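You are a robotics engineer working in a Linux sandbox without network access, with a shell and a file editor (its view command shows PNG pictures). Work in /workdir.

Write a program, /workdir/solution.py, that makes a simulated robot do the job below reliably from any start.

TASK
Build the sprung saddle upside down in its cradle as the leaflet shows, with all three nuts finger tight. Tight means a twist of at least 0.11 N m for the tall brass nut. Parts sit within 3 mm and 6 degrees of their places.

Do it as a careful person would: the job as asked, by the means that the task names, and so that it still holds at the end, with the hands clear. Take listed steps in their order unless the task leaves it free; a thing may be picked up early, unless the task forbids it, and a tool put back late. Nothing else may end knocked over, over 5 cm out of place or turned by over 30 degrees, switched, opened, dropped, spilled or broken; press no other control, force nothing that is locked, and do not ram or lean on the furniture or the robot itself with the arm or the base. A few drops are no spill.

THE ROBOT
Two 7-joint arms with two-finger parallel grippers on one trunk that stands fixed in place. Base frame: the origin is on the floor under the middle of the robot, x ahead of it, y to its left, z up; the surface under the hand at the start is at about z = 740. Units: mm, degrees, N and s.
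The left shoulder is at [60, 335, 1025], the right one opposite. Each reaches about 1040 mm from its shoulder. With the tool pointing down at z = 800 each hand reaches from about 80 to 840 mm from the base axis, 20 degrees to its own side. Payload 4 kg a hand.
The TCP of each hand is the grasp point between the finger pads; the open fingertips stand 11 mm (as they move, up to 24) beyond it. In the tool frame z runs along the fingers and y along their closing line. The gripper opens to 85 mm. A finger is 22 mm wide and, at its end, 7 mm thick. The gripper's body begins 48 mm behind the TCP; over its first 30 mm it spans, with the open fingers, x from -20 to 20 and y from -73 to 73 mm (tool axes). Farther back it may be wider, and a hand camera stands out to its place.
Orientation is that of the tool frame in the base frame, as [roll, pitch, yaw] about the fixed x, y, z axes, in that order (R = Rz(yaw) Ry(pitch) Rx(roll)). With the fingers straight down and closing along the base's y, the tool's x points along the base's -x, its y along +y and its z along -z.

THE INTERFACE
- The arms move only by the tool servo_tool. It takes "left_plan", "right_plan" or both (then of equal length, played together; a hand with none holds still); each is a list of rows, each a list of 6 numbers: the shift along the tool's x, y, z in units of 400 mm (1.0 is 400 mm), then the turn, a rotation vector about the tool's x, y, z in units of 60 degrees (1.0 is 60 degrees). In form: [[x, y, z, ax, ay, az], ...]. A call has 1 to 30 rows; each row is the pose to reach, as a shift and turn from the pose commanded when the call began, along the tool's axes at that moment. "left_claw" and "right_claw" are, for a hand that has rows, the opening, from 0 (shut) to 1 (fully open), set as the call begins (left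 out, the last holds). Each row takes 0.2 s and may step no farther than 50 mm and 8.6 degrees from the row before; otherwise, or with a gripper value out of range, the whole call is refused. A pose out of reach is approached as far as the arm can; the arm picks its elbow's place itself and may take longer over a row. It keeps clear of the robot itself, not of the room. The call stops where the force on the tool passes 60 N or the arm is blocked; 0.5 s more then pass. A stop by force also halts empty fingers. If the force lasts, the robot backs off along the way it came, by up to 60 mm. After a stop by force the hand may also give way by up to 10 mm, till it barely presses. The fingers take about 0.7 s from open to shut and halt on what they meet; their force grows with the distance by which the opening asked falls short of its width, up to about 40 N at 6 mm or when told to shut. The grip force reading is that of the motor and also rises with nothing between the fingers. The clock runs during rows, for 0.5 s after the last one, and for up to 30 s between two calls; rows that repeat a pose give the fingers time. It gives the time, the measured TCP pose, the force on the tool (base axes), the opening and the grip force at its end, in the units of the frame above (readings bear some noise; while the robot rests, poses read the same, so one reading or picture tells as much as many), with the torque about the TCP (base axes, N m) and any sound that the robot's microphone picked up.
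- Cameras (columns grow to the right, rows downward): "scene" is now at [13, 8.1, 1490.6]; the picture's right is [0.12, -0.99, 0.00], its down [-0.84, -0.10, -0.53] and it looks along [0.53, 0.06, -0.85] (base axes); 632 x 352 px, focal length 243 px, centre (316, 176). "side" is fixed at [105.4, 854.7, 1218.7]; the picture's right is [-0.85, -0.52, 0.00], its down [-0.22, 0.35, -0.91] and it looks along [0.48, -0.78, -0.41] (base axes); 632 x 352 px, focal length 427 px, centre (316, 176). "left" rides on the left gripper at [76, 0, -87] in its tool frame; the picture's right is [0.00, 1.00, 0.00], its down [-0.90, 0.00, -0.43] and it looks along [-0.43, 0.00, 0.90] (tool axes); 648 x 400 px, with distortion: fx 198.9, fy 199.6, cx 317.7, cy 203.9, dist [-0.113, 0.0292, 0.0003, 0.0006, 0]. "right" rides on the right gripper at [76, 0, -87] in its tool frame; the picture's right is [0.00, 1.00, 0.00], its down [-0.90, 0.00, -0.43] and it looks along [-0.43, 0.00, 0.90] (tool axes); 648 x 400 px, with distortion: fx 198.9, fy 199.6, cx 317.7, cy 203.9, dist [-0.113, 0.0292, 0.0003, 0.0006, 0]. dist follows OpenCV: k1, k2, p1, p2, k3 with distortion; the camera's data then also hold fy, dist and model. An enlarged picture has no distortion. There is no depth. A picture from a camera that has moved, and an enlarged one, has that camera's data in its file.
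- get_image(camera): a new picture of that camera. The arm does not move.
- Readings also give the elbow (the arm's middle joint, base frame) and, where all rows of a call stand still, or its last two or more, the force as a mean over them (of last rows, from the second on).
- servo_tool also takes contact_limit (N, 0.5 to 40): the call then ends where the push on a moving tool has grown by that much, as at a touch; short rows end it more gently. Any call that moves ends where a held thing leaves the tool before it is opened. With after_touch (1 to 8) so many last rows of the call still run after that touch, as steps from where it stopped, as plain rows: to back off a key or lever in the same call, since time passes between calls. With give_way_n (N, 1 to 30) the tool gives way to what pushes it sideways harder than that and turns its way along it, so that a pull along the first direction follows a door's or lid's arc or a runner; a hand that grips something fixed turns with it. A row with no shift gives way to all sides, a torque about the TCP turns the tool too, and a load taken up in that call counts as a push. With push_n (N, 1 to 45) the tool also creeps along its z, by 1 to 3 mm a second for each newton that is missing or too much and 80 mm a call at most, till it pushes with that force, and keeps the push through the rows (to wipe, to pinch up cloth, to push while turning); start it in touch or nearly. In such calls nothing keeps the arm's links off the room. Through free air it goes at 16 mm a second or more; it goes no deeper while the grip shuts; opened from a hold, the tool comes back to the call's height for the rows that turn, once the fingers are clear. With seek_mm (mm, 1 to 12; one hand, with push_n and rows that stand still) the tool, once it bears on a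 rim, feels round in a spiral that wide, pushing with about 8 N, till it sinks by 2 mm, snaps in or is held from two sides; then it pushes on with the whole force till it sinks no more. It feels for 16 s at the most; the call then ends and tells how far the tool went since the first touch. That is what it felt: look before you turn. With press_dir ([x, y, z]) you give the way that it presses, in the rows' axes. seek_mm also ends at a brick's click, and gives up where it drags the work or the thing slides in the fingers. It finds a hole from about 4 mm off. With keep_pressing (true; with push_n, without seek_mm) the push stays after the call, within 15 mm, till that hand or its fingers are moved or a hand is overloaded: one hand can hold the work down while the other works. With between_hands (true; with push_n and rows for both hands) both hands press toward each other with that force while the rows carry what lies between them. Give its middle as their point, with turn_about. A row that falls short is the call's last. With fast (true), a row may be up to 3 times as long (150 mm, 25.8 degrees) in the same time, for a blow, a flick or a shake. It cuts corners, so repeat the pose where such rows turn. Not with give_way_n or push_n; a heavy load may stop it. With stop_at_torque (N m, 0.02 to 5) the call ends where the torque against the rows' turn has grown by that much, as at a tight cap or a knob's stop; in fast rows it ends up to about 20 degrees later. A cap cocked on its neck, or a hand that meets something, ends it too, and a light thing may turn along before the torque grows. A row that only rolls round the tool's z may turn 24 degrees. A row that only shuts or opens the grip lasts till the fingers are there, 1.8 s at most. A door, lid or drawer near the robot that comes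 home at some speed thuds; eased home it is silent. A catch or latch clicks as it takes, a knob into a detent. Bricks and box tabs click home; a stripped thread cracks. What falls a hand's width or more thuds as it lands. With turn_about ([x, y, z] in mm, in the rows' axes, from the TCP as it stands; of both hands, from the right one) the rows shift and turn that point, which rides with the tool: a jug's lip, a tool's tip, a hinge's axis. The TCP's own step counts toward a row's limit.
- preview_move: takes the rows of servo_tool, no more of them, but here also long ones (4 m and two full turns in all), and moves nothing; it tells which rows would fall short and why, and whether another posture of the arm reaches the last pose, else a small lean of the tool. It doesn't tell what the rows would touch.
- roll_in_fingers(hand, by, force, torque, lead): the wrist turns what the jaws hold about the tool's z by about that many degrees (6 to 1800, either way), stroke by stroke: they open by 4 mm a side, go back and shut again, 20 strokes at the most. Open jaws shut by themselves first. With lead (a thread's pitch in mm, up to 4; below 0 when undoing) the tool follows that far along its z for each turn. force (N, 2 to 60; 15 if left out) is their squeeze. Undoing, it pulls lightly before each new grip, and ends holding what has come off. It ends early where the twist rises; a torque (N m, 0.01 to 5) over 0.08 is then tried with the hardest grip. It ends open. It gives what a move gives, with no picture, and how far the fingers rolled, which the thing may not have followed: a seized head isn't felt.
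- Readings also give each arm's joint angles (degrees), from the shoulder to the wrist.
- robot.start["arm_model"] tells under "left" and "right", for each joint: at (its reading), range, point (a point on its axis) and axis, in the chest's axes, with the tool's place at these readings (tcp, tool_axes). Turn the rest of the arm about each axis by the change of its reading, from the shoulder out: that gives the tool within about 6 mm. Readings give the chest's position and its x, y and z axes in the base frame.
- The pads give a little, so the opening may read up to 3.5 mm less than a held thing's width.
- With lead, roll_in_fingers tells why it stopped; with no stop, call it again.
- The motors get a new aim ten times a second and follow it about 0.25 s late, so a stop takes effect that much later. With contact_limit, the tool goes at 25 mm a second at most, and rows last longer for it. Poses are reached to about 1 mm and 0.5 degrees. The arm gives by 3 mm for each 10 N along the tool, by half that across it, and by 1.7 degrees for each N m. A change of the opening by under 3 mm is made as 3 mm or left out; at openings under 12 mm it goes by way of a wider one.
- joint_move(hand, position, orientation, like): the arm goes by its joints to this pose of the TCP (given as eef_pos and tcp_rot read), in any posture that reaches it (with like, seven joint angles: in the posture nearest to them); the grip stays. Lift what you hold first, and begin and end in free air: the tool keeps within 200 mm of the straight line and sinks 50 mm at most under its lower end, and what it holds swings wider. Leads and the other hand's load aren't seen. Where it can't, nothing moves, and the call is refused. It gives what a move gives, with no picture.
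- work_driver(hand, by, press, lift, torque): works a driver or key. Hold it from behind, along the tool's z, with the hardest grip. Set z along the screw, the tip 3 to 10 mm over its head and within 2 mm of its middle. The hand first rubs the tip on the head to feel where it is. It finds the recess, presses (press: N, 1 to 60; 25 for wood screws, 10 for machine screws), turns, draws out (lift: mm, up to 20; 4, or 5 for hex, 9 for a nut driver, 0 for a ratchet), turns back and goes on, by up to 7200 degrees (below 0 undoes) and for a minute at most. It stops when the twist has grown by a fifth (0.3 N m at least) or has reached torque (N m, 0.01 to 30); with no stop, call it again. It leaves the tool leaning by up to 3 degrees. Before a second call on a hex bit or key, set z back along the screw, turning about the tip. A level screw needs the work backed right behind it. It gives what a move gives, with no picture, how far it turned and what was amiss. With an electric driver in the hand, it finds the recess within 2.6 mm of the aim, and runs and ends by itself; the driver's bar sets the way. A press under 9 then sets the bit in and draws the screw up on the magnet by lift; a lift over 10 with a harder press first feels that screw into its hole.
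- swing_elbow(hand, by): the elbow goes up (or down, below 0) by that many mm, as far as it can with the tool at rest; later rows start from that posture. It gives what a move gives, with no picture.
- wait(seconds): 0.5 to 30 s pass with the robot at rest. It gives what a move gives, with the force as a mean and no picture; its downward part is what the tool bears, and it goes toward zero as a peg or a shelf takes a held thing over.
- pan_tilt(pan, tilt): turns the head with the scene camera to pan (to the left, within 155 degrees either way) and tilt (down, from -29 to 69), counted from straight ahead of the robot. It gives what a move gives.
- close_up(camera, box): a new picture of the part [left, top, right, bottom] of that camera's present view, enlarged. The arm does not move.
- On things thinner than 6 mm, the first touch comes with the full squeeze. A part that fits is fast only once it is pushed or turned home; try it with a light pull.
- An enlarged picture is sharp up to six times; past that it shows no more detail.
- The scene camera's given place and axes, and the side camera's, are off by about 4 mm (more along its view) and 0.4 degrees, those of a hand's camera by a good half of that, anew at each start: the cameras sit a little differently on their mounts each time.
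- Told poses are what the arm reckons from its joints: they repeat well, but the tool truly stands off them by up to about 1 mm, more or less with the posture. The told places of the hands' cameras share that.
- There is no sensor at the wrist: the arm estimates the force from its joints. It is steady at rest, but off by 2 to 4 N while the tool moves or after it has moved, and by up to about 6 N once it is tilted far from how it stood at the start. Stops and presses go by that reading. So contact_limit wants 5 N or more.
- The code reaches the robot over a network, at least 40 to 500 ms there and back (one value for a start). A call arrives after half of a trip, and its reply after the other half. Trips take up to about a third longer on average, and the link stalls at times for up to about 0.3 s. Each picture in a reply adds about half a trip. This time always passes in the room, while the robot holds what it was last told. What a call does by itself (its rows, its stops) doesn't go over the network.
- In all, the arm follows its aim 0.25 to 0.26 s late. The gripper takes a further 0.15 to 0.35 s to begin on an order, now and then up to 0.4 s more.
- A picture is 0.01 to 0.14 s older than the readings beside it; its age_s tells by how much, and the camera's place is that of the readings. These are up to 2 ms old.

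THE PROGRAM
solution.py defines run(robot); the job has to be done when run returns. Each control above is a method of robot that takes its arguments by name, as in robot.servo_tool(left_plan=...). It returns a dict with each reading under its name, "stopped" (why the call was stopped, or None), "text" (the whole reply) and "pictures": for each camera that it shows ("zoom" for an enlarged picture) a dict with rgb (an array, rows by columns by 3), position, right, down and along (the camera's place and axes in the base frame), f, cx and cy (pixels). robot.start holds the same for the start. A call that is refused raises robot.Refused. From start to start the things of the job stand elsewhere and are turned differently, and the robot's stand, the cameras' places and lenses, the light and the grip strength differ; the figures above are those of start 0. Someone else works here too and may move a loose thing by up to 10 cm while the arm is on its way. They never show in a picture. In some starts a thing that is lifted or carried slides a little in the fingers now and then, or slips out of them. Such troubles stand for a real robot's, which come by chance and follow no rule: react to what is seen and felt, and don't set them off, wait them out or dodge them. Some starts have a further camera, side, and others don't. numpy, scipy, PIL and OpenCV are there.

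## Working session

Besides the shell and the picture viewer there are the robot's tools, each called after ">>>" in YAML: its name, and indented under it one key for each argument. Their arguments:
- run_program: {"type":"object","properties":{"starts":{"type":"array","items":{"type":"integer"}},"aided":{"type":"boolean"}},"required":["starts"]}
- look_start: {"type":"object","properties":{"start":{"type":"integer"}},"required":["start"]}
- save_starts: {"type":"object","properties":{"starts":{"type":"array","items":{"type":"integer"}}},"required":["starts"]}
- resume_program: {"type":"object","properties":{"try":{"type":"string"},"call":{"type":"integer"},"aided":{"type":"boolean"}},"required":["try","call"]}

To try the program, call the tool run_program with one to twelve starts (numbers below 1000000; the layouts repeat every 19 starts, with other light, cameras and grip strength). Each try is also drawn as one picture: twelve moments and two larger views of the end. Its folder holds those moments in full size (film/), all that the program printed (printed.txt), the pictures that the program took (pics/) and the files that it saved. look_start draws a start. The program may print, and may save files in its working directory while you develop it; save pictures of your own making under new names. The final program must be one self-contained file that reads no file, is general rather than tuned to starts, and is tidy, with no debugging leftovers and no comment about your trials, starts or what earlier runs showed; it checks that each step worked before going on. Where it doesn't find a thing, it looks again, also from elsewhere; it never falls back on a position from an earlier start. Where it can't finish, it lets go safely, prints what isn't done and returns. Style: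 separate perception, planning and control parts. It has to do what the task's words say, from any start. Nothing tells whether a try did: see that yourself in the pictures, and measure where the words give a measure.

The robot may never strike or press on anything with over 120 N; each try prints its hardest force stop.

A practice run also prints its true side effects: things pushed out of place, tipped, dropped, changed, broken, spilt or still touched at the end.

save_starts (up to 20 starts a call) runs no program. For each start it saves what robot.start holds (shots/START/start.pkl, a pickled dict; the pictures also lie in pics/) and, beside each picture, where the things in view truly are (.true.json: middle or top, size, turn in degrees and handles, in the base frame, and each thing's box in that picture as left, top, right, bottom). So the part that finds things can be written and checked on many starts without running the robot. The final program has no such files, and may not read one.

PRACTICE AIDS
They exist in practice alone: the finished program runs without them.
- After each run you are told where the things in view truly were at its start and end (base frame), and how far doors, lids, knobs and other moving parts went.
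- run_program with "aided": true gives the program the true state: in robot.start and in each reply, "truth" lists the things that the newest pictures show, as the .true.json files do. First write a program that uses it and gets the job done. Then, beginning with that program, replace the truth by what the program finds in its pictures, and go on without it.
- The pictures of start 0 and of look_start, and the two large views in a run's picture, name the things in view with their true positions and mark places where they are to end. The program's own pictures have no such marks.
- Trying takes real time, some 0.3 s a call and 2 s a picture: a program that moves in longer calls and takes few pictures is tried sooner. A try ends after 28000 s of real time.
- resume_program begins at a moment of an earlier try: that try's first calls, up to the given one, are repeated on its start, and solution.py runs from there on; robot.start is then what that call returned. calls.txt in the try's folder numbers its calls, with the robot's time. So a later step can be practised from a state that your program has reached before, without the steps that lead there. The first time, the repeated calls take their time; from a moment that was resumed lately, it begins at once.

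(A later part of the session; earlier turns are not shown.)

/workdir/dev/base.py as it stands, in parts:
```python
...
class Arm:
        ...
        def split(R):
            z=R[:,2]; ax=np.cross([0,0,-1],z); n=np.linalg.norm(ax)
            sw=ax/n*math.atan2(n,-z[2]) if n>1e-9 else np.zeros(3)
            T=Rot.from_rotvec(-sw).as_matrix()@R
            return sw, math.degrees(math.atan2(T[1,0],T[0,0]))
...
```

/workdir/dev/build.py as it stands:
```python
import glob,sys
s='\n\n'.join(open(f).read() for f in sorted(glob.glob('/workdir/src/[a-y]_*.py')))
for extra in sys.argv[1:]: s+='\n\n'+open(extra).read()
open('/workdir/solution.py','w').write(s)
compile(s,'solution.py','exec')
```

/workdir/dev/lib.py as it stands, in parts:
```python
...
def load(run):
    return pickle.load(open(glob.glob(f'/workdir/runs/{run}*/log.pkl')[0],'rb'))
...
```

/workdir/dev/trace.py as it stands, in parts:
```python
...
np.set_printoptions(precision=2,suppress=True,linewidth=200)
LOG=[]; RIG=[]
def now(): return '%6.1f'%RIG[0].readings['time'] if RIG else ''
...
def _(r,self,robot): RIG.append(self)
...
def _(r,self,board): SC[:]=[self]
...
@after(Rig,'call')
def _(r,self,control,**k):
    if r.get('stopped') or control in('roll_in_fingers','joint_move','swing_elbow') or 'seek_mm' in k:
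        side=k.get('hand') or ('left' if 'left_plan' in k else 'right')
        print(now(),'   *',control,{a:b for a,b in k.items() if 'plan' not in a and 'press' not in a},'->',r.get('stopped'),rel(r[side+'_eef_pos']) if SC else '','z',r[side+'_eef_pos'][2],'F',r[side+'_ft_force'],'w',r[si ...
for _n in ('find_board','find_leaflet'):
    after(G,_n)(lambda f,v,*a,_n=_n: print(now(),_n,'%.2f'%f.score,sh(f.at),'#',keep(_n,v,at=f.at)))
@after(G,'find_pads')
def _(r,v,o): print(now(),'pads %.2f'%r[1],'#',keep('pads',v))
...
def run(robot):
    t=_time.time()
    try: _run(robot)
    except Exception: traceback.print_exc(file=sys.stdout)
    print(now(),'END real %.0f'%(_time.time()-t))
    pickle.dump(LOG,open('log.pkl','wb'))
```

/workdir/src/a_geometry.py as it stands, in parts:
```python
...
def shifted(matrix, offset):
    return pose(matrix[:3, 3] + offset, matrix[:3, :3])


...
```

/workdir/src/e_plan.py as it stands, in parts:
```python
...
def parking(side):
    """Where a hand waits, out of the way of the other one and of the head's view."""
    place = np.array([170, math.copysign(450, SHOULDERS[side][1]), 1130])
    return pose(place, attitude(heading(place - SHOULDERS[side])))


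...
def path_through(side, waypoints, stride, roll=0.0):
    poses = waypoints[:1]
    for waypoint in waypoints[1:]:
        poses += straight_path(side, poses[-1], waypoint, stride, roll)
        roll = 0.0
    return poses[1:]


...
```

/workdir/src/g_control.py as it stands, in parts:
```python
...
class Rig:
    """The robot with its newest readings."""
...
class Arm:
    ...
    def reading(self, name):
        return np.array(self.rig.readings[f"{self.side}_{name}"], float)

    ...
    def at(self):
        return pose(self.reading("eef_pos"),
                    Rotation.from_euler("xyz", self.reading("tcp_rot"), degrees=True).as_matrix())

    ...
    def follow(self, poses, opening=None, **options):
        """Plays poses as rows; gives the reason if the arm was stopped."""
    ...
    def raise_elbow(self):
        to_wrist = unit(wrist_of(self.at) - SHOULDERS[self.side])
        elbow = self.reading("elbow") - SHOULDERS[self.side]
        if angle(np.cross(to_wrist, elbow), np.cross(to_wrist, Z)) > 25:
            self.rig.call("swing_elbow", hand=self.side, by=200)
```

>>> run_program:
  starts: [42]
  aided: true

```text
start 42: the program ran to its end; ended at 1204 s after 431 calls; force stops 0; side effects: none; picture: runs/017_start42/film.png
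truly, at the start (base frame, mm): black spring seat middle [575.0, -115.0, 765.0], turned -90.0 degrees; orange buffer middle [619.0, -247.0, 767.0], turned -140.0 degrees; chrome coil spring middle [357.0, -66.0, 772.0], turned 51.0 degrees; silver spring cap middle [575.0, -190.0, 764.0], turned -90.0 degrees; black spring seat middle [505.0, -115.0, 765.0], turned -90.0 degrees; orange buffer middle [413.0, -127.0, 767.0], turned 45.0 degrees; chrome coil spring middle [439.0, -351.0, 763.0], turned 21.0 degrees; silver spring cap middle [505.0, -190.0, 764.0], turned -90.0 degrees; white nose bush middle [357.0, -6.0, 760.0], turned -129.0 degrees; black rail frame middle [450.0, 340.0, 780.0], turned 0.0 degrees; red reflector bracket middle [455.0, 480.0, 778.0], turned -90.0 degrees; tall brass nut middle [427.0, -216.0, 754.0], turned -144.0 degrees; tall brass nut middle [368.0, -152.0, 754.0], turned -99.0 degrees; brown saddle top middle [505.0, 95.0, 803.0], turned -90.0 degrees; saddle job board middle [475.0, 95.0, 768.0], turned -90.0 degrees; saddle leaflet middle [793.0, 131.0, 873.0], turned -106.0 degrees
truly, at the end (base frame, mm): black spring seat middle [449.0, 17.0, 793.0], turned -90.0 degrees; orange buffer middle [450.0, 17.0, 815.0], turned -111.0 degrees; chrome coil spring middle [450.0, 17.0, 816.0], turned 51.0 degrees; silver spring cap middle [450.0, 17.0, 838.0], turned -60.0 degrees; black spring seat middle [560.0, 17.0, 793.0], turned -105.0 degrees; orange buffer middle [560.0, 17.0, 815.0], turned 75.0 degrees; chrome coil spring middle [560.0, 18.0, 816.0], turned 55.0 degrees; silver spring cap middle [560.0, 16.0, 838.0], turned -75.0 degrees; white nose bush middle [505.0, 193.0, 800.0], turned -129.0 degrees; black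 rail frame middle [505.0, 105.0, 830.0], turned -90.0 degrees; red reflector bracket middle [505.0, 17.0, 863.0], turned -90.0 degrees; tall brass nut middle [505.0, 193.0, 820.0], turned 0.0 degrees; tall brass nut middle [450.0, 17.0, 854.0], turned -150.0 degrees; tall brass nut middle [560.0, 17.0, 854.0], turned -145.0 degrees
ose stud [ 291. -282.   -4.] right cost 7.6 lean 12/12 drop 0 to [  66. -186.   28.]
 947.1   again 0.62 [-0.22  0.09  0.  ] | true [-0.68 -0.04 -0.55] tilt 0 # 111
 953.3   held 0.46 [ 0.09 -0.01  0.02] [-0.    0.47  0.  ] w 14.1 | true [-0.8  -0.19  0.45] tilt 0 # 112
 963.1   held 0.55 [ 0.   -0.02 -0.02] [-0.   -0.54  0.  ] w 14.1 | true [ 0.19 -0.76 -0.18] tilt 0 # 113
 974.0   locate nut 0.56 [  66. -185.    5.] moved [ 0.19 -0.06 -0.12] tilt 0 colour [0.97, 0.92] | true [-0.39 -0.4  -0.97] tilt 0 # 114
 974.0 -- plan_fitting nut on the nose stud [  66. -185.    5.] left cost 4.8 lean 0/0 drop 0 to [30. 98. 99.]
 987.1   again 0.70 [-0.49 -0.91  0.  ] | true [ 0.1   0.5  -0.97] tilt 0 # 116
 993.0   held 0.56 [0.18 0.18 0.  ] [-0.    0.21  0.  ] w 14.1 | true [-0.09  0.53  0.03] tilt 0 # 117
1001.9   held 0.58 [ 0.   -0.05  0.05] [-0.   -0.11  0.  ] w 14.1 | true [ 0.6   0.82 -0.12] tilt 0 # 118
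1001.9   studs 0.68 [-1.44 -0.85  0.  ] # 119
1008.9   lowered [0.29 0.16 1.6 ] [ 0.2 -1.6  5.6]
1056.9    * roll_in_fingers {'hand': 'left', 'by': 720, 'lead': 1.25} -> None [31. 98. 98.] z 847.7 F [-1.6, -0.3, -0.2] w 22.1 ['fingers rolled: 720.0', 'strokes: 5']
1056.9   fitted nut 0.74 [-0.08  0.54  5.1 ] | true [0.82 0.31 4.94] tilt 0 # 120
1129.3    * roll_in_fingers {'hand': 'left', 'by': np.float64(1800.0), 'lead': 1.25, 'torque': 0.2} -> None [30. 99. 99.] z 848.5 F [-0.7, -0.3, 1.3] w 22.1 ['fingers rolled: 930.0', 'strokes: 6']
1129.3   fitted nut 0.57 [0.64 0.01 0.9 ] | true [0.82 1.31 1.94] tilt 0 # 121
1182.1    * roll_in_fingers {'hand': 'left', 'by': np.float64(620.0023040369415), 'lead': 1.25, 'torque': 0.2} -> the twist at the wrist rose to the torque asked for [30. 99. 96.] z 845.1 F [-0.5, -0.9, 0.5] w 22.1 ['fingers rolled: 502.0', 'strokes: 5', 'stopped: the twist at the wrist rose to the torque asked for']
1182.1   fitted nut 0.82 [-0.71  0.06  1.09] | true [ 0.82  1.31 -0.06] tilt 0 # 122
1194.6    * roll_in_fingers {'hand': 'left', 'by': np.float64(675.0978519826385), 'lead': 1.25, 'torque': 0.2} -> the twist at the wrist rose to the torque asked for [30. 98. 97.] z 846.5 F [-1.3, -0.2, 0.4] w 22.1 ['fingers rolled: 2.0', 'strokes: 2', 'stopped: the twist at the wrist rose to the torque asked for']
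1194.6   fitted nut 0.81 [-0.64 -0.03  1.43] | true [ 0.82  1.31 -0.06] tilt 0 # 123
1200.6   fitted nut 0.71 [ 0.19  0.61 -0.6 ] | true [ 0.82  1.31 -0.06] tilt 0 # 124
The saddle is built and its three nuts are tight.
1204.0 END real 2015
```

```bash
cd /workdir; cut -c1-250 runs/017_start42/printed.txt | head -150; head -5 runs/017_start42/calls.txt; ls runs/017_start42
```

```text
   8.0    * swing_elbow {'hand': 'right', 'by': 200} -> None  z 1130.2 F [-0.8, 0.6, 0.6] w 85.1 ['the right upper arm leant on something, up to 17 N']
  16.6 find_board 0.49 [474.55  93.92 749.2   -0.04  -0.01   0.14] # 0
  16.6 find_leaflet 0.75 [717.03 151.94 740.32   3.54  26.82 -14.75] # 1
  31.2 pads 0.80 # 2
  31.2 saddle 0.80 [474.27  94.43 748.92  -0.06   0.02   0.03] # [3, 4, 5]
  39.3    * swing_elbow {'hand': 'left', 'by': 200} -> None [-304.  356.  381.] z 1129.9 F [-1.0, 0.3, 0.1] w 50.4 []
  45.0    * swing_elbow {'hand': 'right', 'by': 200} -> None [ 31. -21. 206.] z 954.6 F [-0.1, 1.2, 0.3] w 50.4 []
  49.4    * swing_elbow {'hand': 'right', 'by': 200} -> None [ 31. -19. 206.] z 954.5 F [-1.1, 1.1, 1.4] w 50.4 []
  52.2 pads 0.70 # 6
  52.2 saddle 0.77 [475.24  95.25 749.55  -0.03   0.01  -0.16] # [7, 8, 9]
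  59.2 aim_head 0.71 [ 0.88  2.45 -3.14  0.07 -0.2   0.29]
  59.2 find_leaflet 0.75 [719.43 152.84 740.27   3.74  26.83 -15.76] # 10
  59.2 spot seat[  29. -210.   16.] seat[  99. -210.   16.] cap[  29. -285.   16.] cap[  99. -285.   16.] frame[ 64. 245.  44.] bracket[-19. 385.  12.] spring[ -35. -448.   14.] spring[-118. -161.   23.] buffer[ -63. -222.   18.] buffer[ 149. -344.  
  59.2 -- plan_fitting spring seat on the far rear stud [  29. -210.   16.] right cost 6.6 lean 0/0 drop 4 to [ 85. -78.  64.]
  68.7   again 0.29 [ 0.88  0.34 -0.  ] | true [-0.53 -0.51 -0.64] tilt 0 # 19
  75.4   held 0.32 [0.36 0.06 0.  ] [-0.    0.07  0.  ] w 44.5 | true [-0.82 -0.73 -0.64] tilt 0 # 20
  80.1   held 0.35 [ 0.   -0.07  0.35] [ 0.    1.03 -0.  ] w 44.5 | true [-0.09 -0.85  0.01] tilt 0 # 21
  80.1   studs 0.69 [0.19 0.4  0.  ] # 22
  87.6   lowered [ 0.39  0.01 -0.53] [-0.9  1.   0.9]
  95.6   fitted spring seat 0.38 [-0.01 -0.05 -1.21] | true [-0.22 -0.43 -0.17] tilt 0 # 23
  95.6 -- plan_fitting spring seat on the near rear stud [  99. -211.   16.] right cost 6.6 lean 0/0 drop 4 to [-25. -78.  64.]
  99.3   again 0.30 [ 0.72  0.34 -0.  ] | true [-0.38 -0.31 -0.63] tilt 0 # 24
 106.1   held 0.30 [ 0.33 -0.02  0.  ] [-0.   0.2  0. ] w 44.5 | true [-0.84 -0.31 -0.63] tilt 1 # 25
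 111.9   held 0.36 [-0.    0.03  0.38] [-0.    0.63  0.  ] w 44.5 | true [-0.87 -0.84  0.15] tilt 1 # 26
 111.9   studs 0.65 [ 0.13 -0.27 -0.  ] # 27
 119.3   lowered [-0.31  0.05  0.13] [-1.5  1.6  1.5]
 127.8   fitted spring seat 0.38 [ 0.03 -0.64 -1.47] | true [-0.35 -0.47 -0.19] tilt 0 # 28
 132.8   locate buffer 0.67 [ -62. -222.   18.] moved [ 0.65  0.52 -0.24] tilt 0 colour [0.99, 1.0] | true [-0.27 -0.45 -0.11] tilt 0 # 29
 138.0   locate nut 0.54 [-107. -247.    6.] moved [0.35 0.12 0.19] tilt 0 colour [0.98, 0.94] | true [-0.22 -0.32 -1.23] tilt 0 # 31
 138.0 -- plan_fitting buffer on the far rear stud [ -62. -222.   18.] right cost 1.1 lean 0/0 drop 0 to [ 85. -78.  86.]
 141.8   again 0.65 [ 0.23 -0.3   0.  ] | true [-0.5  -0.14 -0.11] tilt 0 # 33
 148.0   held 0.54 [-0.19 -0.01  0.  ] [-0.   -0.59 -0.  ] w 22.1 | true [-0.31 -0.14 -0.11] tilt 0 # 34
 152.7   held 0.52 [-0.   -0.04  0.13] [0.   0.33 0.  ] w 22.1 | true [ 0.18 -0.46 -0.08] tilt 0 # 35
 152.7   studs 0.63 [-0.19  0.29  0.  ] # 36
 159.6   lowered [0.14 0.53 0.13] [-0.6 -0.2  4. ]
 167.3   fitted buffer 0.71 [-0.08  0.71  0.36] | true [-0.17  0.54 -0.18] tilt 0 # 37
 172.6   locate buffer 0.73 [ 144. -342.   18.] moved [-4.72  2.31  6.37] tilt 0 colour [1.0, 1.0] | true [-0.48 -0.25 -0.32] tilt 0 # 38
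 172.6 -- plan_fitting buffer on the near rear stud [ 144. -342.   18.] right cost 1.0 lean 0/0 drop 0 to [-25. -78.  86.]
 175.8   again 0.68 [0.27 0.29 0.  ] | true [-0.76 -0.53 -0.32] tilt 0 # 40
 181.9   held 0.61 [-0.12  0.01  0.  ] [-0.01 -0.29 -0.  ] w 22.7 | true [-0.6  -0.64 -0.32] tilt 0 # 41
 188.3   held 0.60 [-0.   -0.04 -0.06] [-0.   -0.21 -0.  ] w 22.7 | true [-0.7  -0.02 -0.68] tilt 0 # 42
 188.3   studs 0.65 [-0.12 -0.36 -0.  ] # 43
 195.4   lowered [ 0.03  0.13 -0.09] [-0.8 -0.2  4.7]
 203.7   fitted buffer 0.77 [-0.7  -0.03  0.72] | true [-0.05 -0.41 -0.2 ] tilt 0 # 44
 209.8   locate coil spring 0.36 [ -36. -446.   14.] moved [-1.4   1.48 -0.12] tilt 0 colour [0.51, 0.47] | true [ 0.19 -0.16 -0.42] tilt 0 # 45
 209.8 -- plan_fitting coil spring on the far rear stud [ -36. -446.   14.] right cost 0.7 lean 0/0 drop 0 to [ 85. -78.  82.]
 213.6   again 0.39 [ 0.33  0.47 -0.  ] | true [-0.14 -0.63 -0.42] tilt 0 # 47
 220.3   held 0.47 [-0.17  0.04  0.  ] [-0.   -0.54 -0.  ] w 41.6 | true [ 0.05 -0.4  -0.42] tilt 0 # 48
 226.6   held 0.39 [ 0.   -0.01 -0.18] [-0.  -0.5 -0. ] w 41.6 | true [-0.22 -0.37 -0.8 ] tilt 0 # 49
 226.6   studs 0.75 [0.28 0.42 0.  ] # 50
 235.9   lowered [0.35 0.36 0.44] [-0.8 -0.5  3.4]
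 243.0   fitted coil spring 0.30 [ 0.75  0.02 -0.57] | true [ 0.67  0.48 -0.18] tilt 0 # 51
 247.9   locate coil spring 0.37 [-118. -161.   23.] moved [0.76 0.73 0.02] tilt 0 colour [0.73, 0.62] | true [-0.74 -1.07 -0.57] tilt 0 # 52
 253.5   locate nose bush 0.61 [-118. -101.   11.] moved [ 0.67 -0.56 -0.42] tilt 0 colour [0.86, 0.68] | true [-0.33 -0.24 -0.13] tilt 0 # 54
 253.5 -- plan_fitting coil spring on the near rear stud [-118. -161.   23.] right cost 0.7 lean 0/0 drop 0 to [-25. -78.  82.]
 256.4   again 0.33 [-0.34 -0.49 -0.  ] | true [-0.4  -0.59 -0.57] tilt 0 # 56
 262.8   held 0.43 [0.18 0.02 0.  ] [-0.   -0.06  0.  ] w 41.6 | true [-0.59 -0.66 -0.57] tilt 0 # 57
 266.8   held 0.42 [-0.   -0.03  0.19] [-0.    0.02  0.  ] w 41.6 | true [-0.55 -0.7   0.03] tilt 0 # 58
 266.8   studs 0.76 [ 0.01 -0.29 -0.  ] # 59
 278.1   lowered [-0.05  0.23  0.16] [-0.8  0.7  4.2]
 286.4   fitted coil spring 0.25 [ 0.01 -0.03  0.92] | true [-0.34 -0.53 -0.2 ] tilt 0 # 60
 286.4 -- plan_fitting spring cap on the far rear stud [  29. -285.   16.] right cost 1.7 lean 0/0 drop 0 to [ 85. -78. 106.]
 290.1   again 0.34 [ 1.23  0.16 -0.  ] | true [-0.68 -0.33 -1.17] tilt 0 # 61
 296.5   held 0.40 [0.4  0.04 0.  ] [-0.    1.67  0.  ] w 44.5 | true [-1.   -0.65 -0.17] tilt 0 # 62
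 301.8   held 0.46 [ 0.   -0.02 -0.13] [ 0.    0.59 -0.  ] w 44.5 | true [-0.5  -0.92 -0.3 ] tilt 0 # 63
 301.8   studs 0.64 [ 0.02  0.05 -0.  ] # 64
 318.6    * servo_tool {'push_n': 8, 'seek_mm': 3} -> stopped in row 2 (right hand): it sank and bears again, or is held from two sides; the commanded pose is now the measured one [ 84. -80. 106.] z 855.7 F [0.4, 1.8, 0.2] w 44.5 ['the right tool wen
 319.6   lowered [ 0.17 -1.12  0.69] [1.7 2.1 2.2]
 326.3   fitted spring cap 0.45 [-0.19 -0.85  0.48] | true [-0.37 -1.29 -0.38] tilt 0 # 65
 326.3 -- plan_fitting spring cap on the near rear stud [  99. -286.   16.] right cost 1.7 lean 0/0 drop 0 to [-25. -78. 106.]
 330.5   again 0.34 [ 1.37  0.52 -0.  ] | true [-0.82 -0.49 -1.16] tilt 0 # 66
 337.1   held 0.41 [0.1  0.01 0.  ] [ 0.    0.89 -0.  ] w 44.5 | true [-0.91 -0.53 -0.16] tilt 0 # 67
 344.6   held 0.41 [-0.    0.01 -0.01] [ 0.   -0.01 -0.  ] w 44.5 | true [-0.31 -0.81 -0.37] tilt 0 # 68
 344.6   studs 0.56 [-0.19 -0.57 -0.  ] # 69
 351.9   lowered [ 0.3  -0.22  0.65] [-0.2 -0.7  6.2]
 359.7   fitted spring cap 0.58 [ 0.04 -0.73 -0.46] | true [-0.18 -1.02 -0.41] tilt 0 # 70
 359.7 -- plan_fitting nose bush on the nose stud [-118. -101.   11.] left cost 4.0 lean 0/0 drop 0 to [30. 98. 69.]
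 369.1   again 0.61 [-0.46 -0.34 -0.  ] | true [ 0.13  0.1  -0.13] tilt 0 # 71
 375.2   held 0.46 [-0.56  0.    0.  ] [-0.   -1.59 -0.  ] w 22.1 | true [ 0.57 -0.41 -0.13] tilt 0 # 72
 380.9   held 0.45 [-0.   -0.03  0.02] [ 0.   -0.04  0.  ] w 22.1 | true [1.16 0.23 0.09] tilt 0 # 73
 380.9   studs 0.70 [-1.07 -0.7  -0.  ] # 74
 388.7   lowered [ 0.54 -0.04 -0.19] [-1.8 -0.6  5.9]
 396.0   fitted nose bush 0.66 [-0.09 -0.6  -1.26] | true [ 0.41 -0.15 -0.12] tilt 0 # 75
 396.0 -- plan_fitting rail frame on its studs [ 65. 246.  44.] left cost 0.9 lean 0/0 drop 0 to [ 30.  -0. 107.]
 397.8   again 0.53 [-1.25 -0.56 -0.  ] | true [-87.68   0.47 -13.42] tilt 0 # 76
 406.4   held 0.44 [0.32 0.09 0.  ] [-0.    0.27  0.  ] w 49.9 | true [-88.     0.6  -13.42] tilt 0 # 77
 414.2    * swing_elbow {'hand': 'left', 'by': 200} -> None [ 29.  25. 135.] z 884.9 F [-1.0, -0.2, -1.5] w 49.9 []
 414.2   held 0.49 [-0.   -0.07  1.02] [ 0.   -0.33  0.01] w 49.9 | true [  1.28  88.92 -11.79] tilt 0 # 78
 414.2   studs 0.50 [ 0.26 -0.25  0.1 ] # 79
 419.3   lowered [ 0.09 -0.06  0.76] [-1.8 -0.2  3.9]
 428.3   fitted rail frame 0.39 [0.61 0.03 0.74] | true [  0.5   88.03 -12.14] tilt 0 # 81
 428.3 -- plan_fitting reflector bracket on its studs [-18. 386.  12.] left cost 0.9 lean 0/0 drop 0 to [ 30. -85. 133.]
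 431.1   again 0.48 [-1.2  -1.03 -0.  ] | true [-0.12  0.72 16.63] tilt 0 # 82
 437.0   held 0.35 [-0.39  0.01  0.  ] [ 0.   -0.32  0.  ] w 10.9 | true [ 0.27 -0.16 16.63] tilt 0 # 83
 445.5   held 0.43 [0.   0.07 0.93] [ 0.01  0.42 -0.01] w 10.9 | true [ 0.29 -0.49 18.06] tilt 0 # 84
 445.5   studs 0.70 [ 0.32  0.19 -0.02] # 85
 454.2   lowered [ 0.67 -0.27 -0.4 ] [ 0.6 -1.   3.8]
 460.7   fitted reflector bracket 0.46 [ 0.02 -0.74 -0.25] | true [ 0.21 -0.15 17.37] tilt 0 # 87
 460.7 -- plan_fitting nut on the far rear stud [-107. -246.    6.] right cost 3.7 lean 0/0 drop 0 to [ 85. -78. 133.]
 466.0    * swing_elbow {'hand': 'left', 'by': 200} -> None [-305.  355.  380.] z 1130.0 F [-0.2, -0.7, -1.1] w 49.9 []
 469.4   again 0.65 [0.02 0.41 0.  ] | true [-0.24 -0.73 -1.23] tilt 0 # 88
 475.4   held 0.57 [0.1  0.19 0.  ] [-0.   -0.06  0.  ] w 14.1 | true [-0.81 -0.42 -0.23] tilt 0 # 89
 481.5   held 0.50 [ 0.   -0.12  0.09] [-0.    0.35  0.  ] w 14.1 | true [-1.16 -0.75 -0.04] tilt 0 # 90
 481.5   studs 0.47 [ 0.72  0.5  -0.  ] # 91
 486.7   lowered [ 0.18 -0.24  1.21] [-0.9 -0.7  3.6]
 545.1    * roll_in_fingers {'hand': 'right', 'by': 720, 'lead': 1.25} -> None [ 84. -78. 130.] z 879.9 F [-1.5, 0.3, -0.1] w 22.1 ['fingers rolled: 720.0', 'strokes: 6']
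 545.1   fitted nut 0.67 [ 0.01 -0.04  5.08] | true [-0.52 -0.57  4.87] tilt 0 # 92
 608.2    * roll_in_fingers {'hand': 'right', 'by': np.float64(1800.0), 'lead': 1.25, 'torque': 0.2} -> None [ 84. -78. 131.] z 880.7 F [0.4, -0.5, 0.6] w 22.1 ['fingers rolled: 890.0', 'strokes: 6']
 608.2   fitted nut 0.75 [ 0.02 -0.07  0.9 ] | true [-0.52 -0.57  1.87] tilt 0 # 93
 669.6    * roll_in_fingers {'hand': 'right', 'by': np.float64(619.539766478385), 'lead': 1.25, 'torque': 0.2} -> it turns too hard, or the strokes slip, at about 0.19 N m [ 85. -78. 128.] z 878.0 F [-0.9, 0.7, -1.0] w 22.1 ['fingers rolled: 500.0', 
 669.6   fitted nut 0.60 [ 0.07  0.66 -1.87] | true [-0.52 -0.57 -0.13] tilt 0 # 94
 691.2    * roll_in_fingers {'hand': 'right', 'by': np.float64(360.0), 'lead': 1.25, 'torque': 0.2} -> the twist at the wrist rose to the torque asked for [ 85. -78. 129.] z 879.0 F [-0.4, 0.1, 0.0] w 22.1 ['fingers rolled: 2.0', 'strokes: 2', 'stopp
 691.2   fitted nut 0.74 [ 0.03 -0.02 -0.62] | true [-0.52 -0.57 -0.13] tilt 0 # 95
 696.5   fitted nut 0.67 [0.02 0.64 0.8 ] | true [-0.52 -0.57 -0.13] tilt 0 # 96
 702.1   locate nut 0.61 [ -48. -311.    6.] moved [0.66 0.21 0.01] tilt 0 colour [0.98, 0.95] | true [-0.44 -0.11 -1.06] tilt 0 # 97
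 702.1 -- plan_fitting nut on the near rear stud [ -48. -311.    6.] right cost 2.7 lean 0/0 drop 0 to [-25. -78. 133.]
 705.7   again 0.66 [0.22 0.12 0.  ] | true [-0.66 -0.23 -1.06] tilt 0 # 99
 711.9   held 0.55 [-0.03  0.16  0.  ] [-0.   -0.16  0.  ] w 14.1 | true [-0.65 -0.03 -0.06] tilt 0 # 100
 718.0   held 0.54 [ 0.   -0.05 -0.02] [-0.    0.14  0.  ] w 14.1 | true [-0.09 -0.83 -0.37] tilt 0 # 101
 718.0   studs 0.53 [-0.15 -0.09  0.  ] # 102
 725.1   lowered [0.05 0.09 0.81] [-1.  -0.1  4.4]
 773.7    * roll_in_fingers {'hand': 'right', 'by': 720, 'lead': 1.25} -> None [-26. -78. 130.] z 880.0 F [-0.5, 0.6, 0.7] w 22.1 ['fingers rolled: 720.0', 'strokes: 5']
 773.7   fitted nut 0.75 [-0.69 -0.09  4.16] | true [-0.38 -0.64  4.85] tilt 0 # 103
 847.1    * roll_in_fingers {'hand': 'right', 'by': np.float64(1559.0345248203812), 'lead': 1.25, 'torque': 0.2} -> None [-26. -78. 131.] z 880.2 F [-1.4, -0.1, 0.1] w 22.1 ['fingers rolled: 910.0', 'strokes: 6']
 847.1   fitted nut 0.68 [-0.05  0.03  0.46] | true [-0.38 -0.64  1.85] tilt 0 # 104
 892.2    * roll_in_fingers {'hand': 'right', 'by': np.float64(492.0513917620555), 'lead': 1.25, 'torque': 0.2} -> None [-26. -78. 129.] z 878.6 F [-0.7, -1.1, -0.8] w 22.1 ['fingers rolled: 492.0', 'strokes: 4']
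 892.2   fitted nut 0.69 [-0.2   0.08 -0.78] | true [-0.38 -0.64 -0.15] tilt 0 # 105
 916.5    * roll_in_fingers {'hand': 'right', 'by': np.float64(360.0), 'lead': 1.25, 'torque': 0.2} -> the twist at the wrist rose to the torque asked for [-25. -78. 129.] z 878.6 F [-0.9, -0.3, 1.4] w 22.1 ['fingers rolled: 53.0', 'strokes: 3', 'sto
 916.5   fitted nut 0.79 [-0.67 -0.09 -0.93] | true [-0.38 -0.64 -0.15] tilt 0 # 106
 929.1    * roll_in_fingers {'hand': 'right', 'by': np.float64(360.0), 'lead': 1.25, 'torque': 0.2} -> the twist at the wrist rose to the torque asked for [-25. -78. 130.] z 879.7 F [0.3, 0.5, -0.3] w 22.1 ['fingers rolled: 2.0', 'strokes: 2', 'stopp
 929.1   fitted nut 0.78 [-0.69 -0.2  -0.71] | true [-0.38 -0.64 -0.15] tilt 0 # 107
 934.2   fitted nut 0.67 [-0.72 -0.18 -0.12] | true [-0.38 -0.64 -0.15] tilt 0 # 108
 939.5   locate nut 0.55 [ 291. -282.   -4.] moved [ 0.06  0.27 -0.49] tilt 0 colour [0.89, 0.98] | true [-0.9   0.05 -0.55] tilt 0 # 109
 939.5 -- plan_fitting nut on the nose stud [ 291. -282.   -4.] None
 939.5 -- plan_standing nut on the nose stud [ 291. -282.   -4.] right cost 7.6 lean 12/12 drop 0 to [  66. -186.   28.]
 947.1   again 0.62 [-0.22  0.09  0.  ] | true [-0.68 -0.04 -0.55] tilt 0 # 111
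 953.3   held 0.46 [ 0.09 -0.01  0.02] [-0.    0.47  0.  ] w 14.1 | true [-0.8  -0.19  0.45] tilt 0 # 112
 963.1   held 0.55 [ 0.   -0.02 -0.02] [-0.   -0.54  0.  ] w 14.1 | true [ 0.19 -0.76 -0.18] tilt 0 # 113
 974.0   locate nut 0.56 [  66. -185.    5.] moved [ 0.19 -0.06 -0.12] tilt 0 colour [0.97, 0.92] | true [-0.39 -0.4  -0.97] tilt 0 # 114
 974.0 -- plan_fitting nut on the nose stud [  66. -185.    5.] left cost 4.8 lean 0/0 drop 0 to [30. 98. 99.]
 987.1   again 0.70 [-0.49 -0.91  0.  ] | true [ 0.1   0.5  -0.97] tilt 0 # 116
 993.0   held 0.56 [0.18 0.18 0.  ] [-0.    0.21  0.  ] w 14.1 | true [-0.09  0.53  0.03] tilt 0 # 117
1001.9   held 0.58 [ 0.   -0.05  0.05] [-0.   -0.11  0.  ] w 14.1 | true [ 0.6   0.82 -0.12] tilt 0 # 118
1001.9   studs 0.68 [-1.44 -0.85  0.  ] # 119
1008.9   lowered [0.29 0.16 1.6 ] [ 0.2 -1.6  5.6]
1056.9    * roll_in_fingers {'hand': 'left', 'by': 720, 'lead': 1.25} -> None [31. 98. 98.] z 847.7 F [-1.6, -0.3, -0.2] w 22.1 ['fingers rolled: 720.0', 'strokes: 5']
1056.9   fitted nut 0.74 [-0.08  0.54  5.1 ] | true [0.82 0.31 4.94] tilt 0 # 120
1129.3    * roll_in_fingers {'hand': 'left', 'by': np.float64(1800.0), 'lead': 1.25, 'torque': 0.2} -> None [30. 99. 99.] z 848.5 F [-0.7, -0.3, 1.3] w 22.1 ['fingers rolled: 930.0', 'strokes: 6']
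1129.3   fitted nut 0.57 [0.64 0.01 0.9 ] | true [0.82 1.31 1.94] tilt 0 # 121
1182.1    * roll_in_fingers {'hand': 'left', 'by': np.float64(620.0023040369415), 'lead': 1.25, 'torque': 0.2} -> the twist at the wrist rose to the torque asked for [30. 99. 96.] z 845.1 F [-0.5, -0.9, 0.5] w 22.1 ['fingers rolled: 502.0', 'strokes:
1 4.8 s servo_tool
2 8.0 s swing_elbow
3 12.8 s servo_tool
4 15.4 s servo_tool
5 16.6 s pan_tilt
calls.txt
film
film.png
log.pkl
pics
printed.txt
solution.py
```

View /workdir/runs/017_start42/film.png

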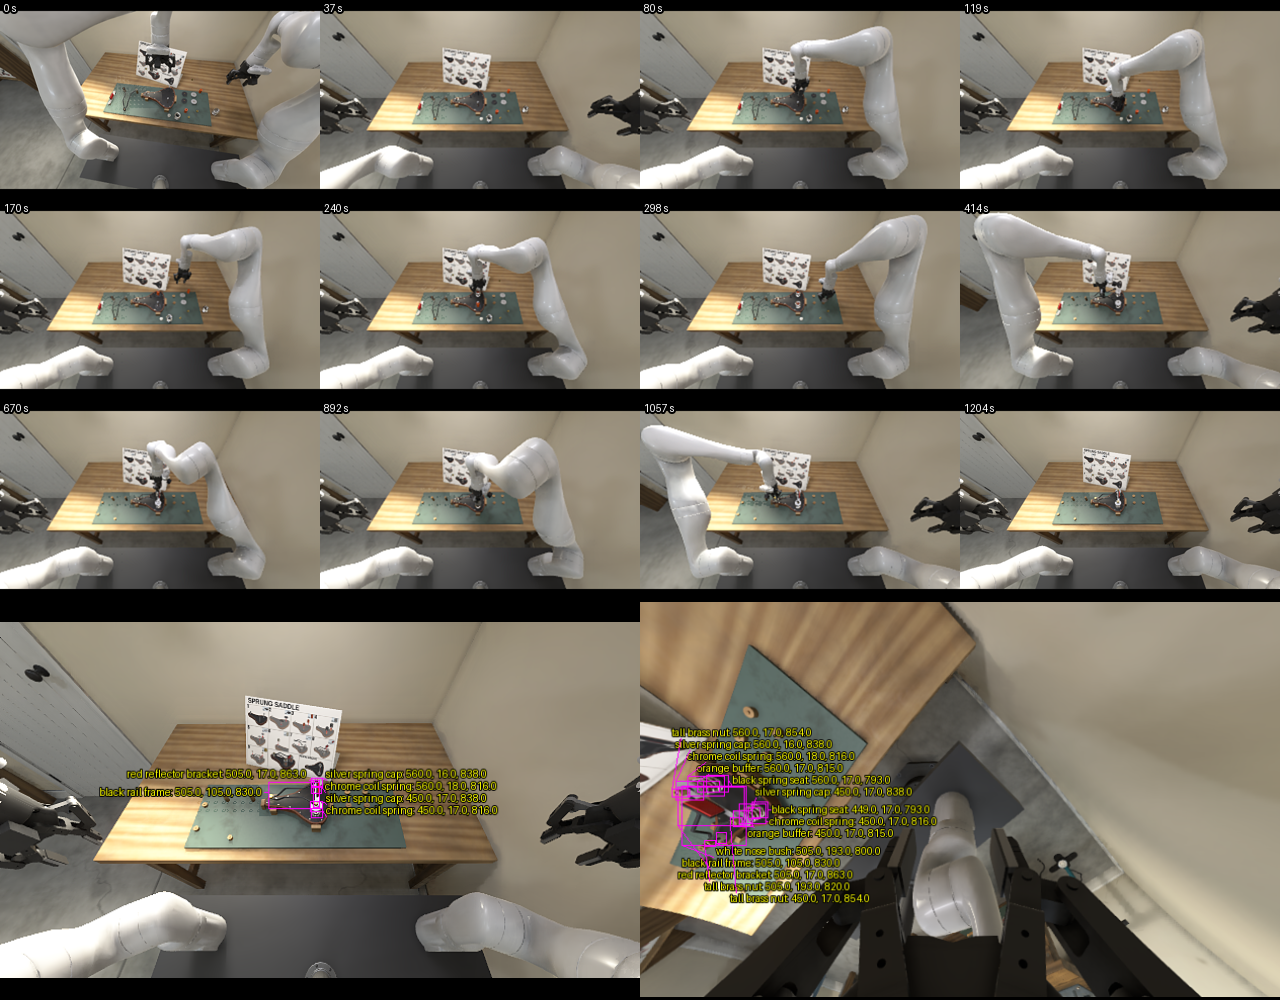

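```bash
cd /workdir/dev; python3 - <<'E'
s=open('trace.py').read()
s=s.replace("""def _(r,self,control,**k):
""","""def _(r,self,control,**k):
    for side in ('left','right'):
        if side+'_elbow' in r: ELB.append((r['time'],side,control,*r[side+'_elbow'],*r[side+'_eef_pos'],*r[side+'_joint angles']))
    odd=[l for l in r['text'].split('\\n') if 'leant' in l or 'sound' in l or 'thud' in l]
    if odd: print(now(),'   !!',control,odd,'elbows',r.get('left_elbow'),r.get('right_elbow'))
""").replace("LOG=[]; RIG=[]","LOG=[]; RIG=[]; ELB=[]").replace("    pickle.dump(LOG,","    pickle.dump(ELB,open('elb.pkl','wb')); pickle.dump(LOG,")
open('trace.py','w').write(s)
E
cat > x_park.py <<'E'
def _run(robot):
    rig=Rig(robot)
    for a in rig.arms.values(): print(a.side,'start',a.at[:3,3],a.reading('elbow'),a.reading('joint angles'))
    for a in rig.arms.values():
        home=parking(a.side); P=path_through(a.side,[a.aim,shifted(a.at, Z * max(0, home[2, 3] - a.at[2, 3])), home],40,a.roll)
        for k in range(0,len(P),4):
            a.follow(P[k:k+4]); print(a.side,a.at[:3,3],a.reading('elbow'),a.reading('joint angles'))
        a.raise_elbow();  print(a.side,'raised',a.at[:3,3],a.reading('elbow'),a.reading('joint angles'))
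E
python3 build.py trace.py x_park.py; python3 - <<'E'
import pickle,glob,json,numpy as np
for s in range(19):
    d=pickle.load(open(f'/workdir/shots/{s}/start.pkl','rb'))
    B=[t['centre'] for f in glob.glob(f'/workdir/shots/{s}/pics/*.true.json') for t in json.load(open(f))['things'] if 'saddle top' in t['name']][0]
    print(s,B[:2],d['right_eef_pos'],d['right_elbow'],'|',d['left_eef_pos'],d['left_elbow'])
E
```

```text
0 [555.0, 95.0] [525.9, -364.7, 1012.3] [251.8, -221.9, 1384.0] | [430.4, 162.3, 1097.5] [175.9, 345.9, 1429.2]
1 [455.0, 95.0] [467.5, -277.8, 1020.9] [251.9, -505.1, 1355.9] | [450.3, 93.5, 1048.7] [211.9, 290.0, 1415.1]
2 [455.0, 45.0] [424.2, -340.1, 1106.3] [187.0, -541.9, 1366.0] | [448.7, 100.2, 1034.5] [219.1, 303.1, 1413.1]
3 [505.0, 95.0] [474.7, -264.6, 1016.9] [241.2, -468.1, 1378.9] | [437.7, 141.8, 1108.9] [180.0, 323.0, 1428.1]
4 [505.0, 95.0] [487.4, -240.4, 1041.3] [242.0, -434.0, 1390.0] | [513.8, 176.4, 1004.8] [268.0, 356.9, 1389.9]
5 [455.0, -55.0] [532.6, -544.9, 1027.0] [297.0, -339.0, 1373.0] | [374.8, 33.8, 1020.7] [193.9, 275.0, 1420.0]
6 [505.0, -5.0] [463.1, -422.6, 1029.8] [195.1, -281.0, 1420.0] | [376.4, 12.3, 1111.8] [155.9, 237.0, 1424.1]
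7 [505.0, 45.0] [443.0, -314.7, 1091.9] [188.0, -499.0, 1388.9] | [526.6, 133.5, 1017.0] [288.0, 330.0, 1379.0]
8 [455.0, 145.0] [525.4, -138.4, 1025.4] [285.1, -337.0, 1381.1] | [464.3, 282.0, 1061.7] [196.0, 442.0, 1407.2]
9 [405.0, -55.0] [471.2, -413.4, 1011.7] [209.0, -266.9, 1413.9] | [543.5, 8.0, 1103.7] [296.0, 190.1, 1343.0]
10 [555.0, 45.0] [420.9, -185.9, 1083.0] [163.0, -362.0, 1432.0] | [450.7, 90.2, 1077.3] [208.9, 288.0, 1416.1]
11 [505.0, 145.0] [465.5, -280.3, 1056.8] [191.9, -428.1, 1412.0] | [525.8, 135.0, 1017.3] [288.0, 333.2, 1379.0]
12 [505.0, 145.0] [415.0, -198.7, 1077.3] [169.0, -392.0, 1427.1] | [435.3, 147.7, 1091.2] [185.0, 335.9, 1426.9]
13 [455.0, 45.0] [438.5, -320.1, 1048.1] [208.9, -536.0, 1359.9] | [454.0, 73.5, 1091.6] [216.9, 281.1, 1412.0]
14 [505.0, 45.0] [512.9, -389.7, 1071.6] [236.9, -238.0, 1395.0] | [375.2, 31.8, 1033.5] [165.9, 252.0, 1423.9]
15 [555.0, 95.0] [418.0, -193.8, 1084.6] [172.0, -388.0, 1426.1] | [424.7, 175.9, 1099.4] [187.0, 380.1, 1423.0]
16 [605.0, 45.0] [421.6, -343.2, 1082.8] [185.1, -548.9, 1362.1] | [373.7, 45.1, 1030.3] [177.0, 275.0, 1425.0]
17 [455.0, -5.0] [519.6, -432.8, 1041.2] [263.0, -253.9, 1385.9] | [374.2, 38.2, 1032.4] [187.9, 278.9, 1422.1]
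18 [555.0, 145.0] [436.8, -143.5, 1081.0] [193.9, -341.1, 1424.0] | [437.6, 141.2, 1111.7] [189.0, 334.0, 1424.9]
```

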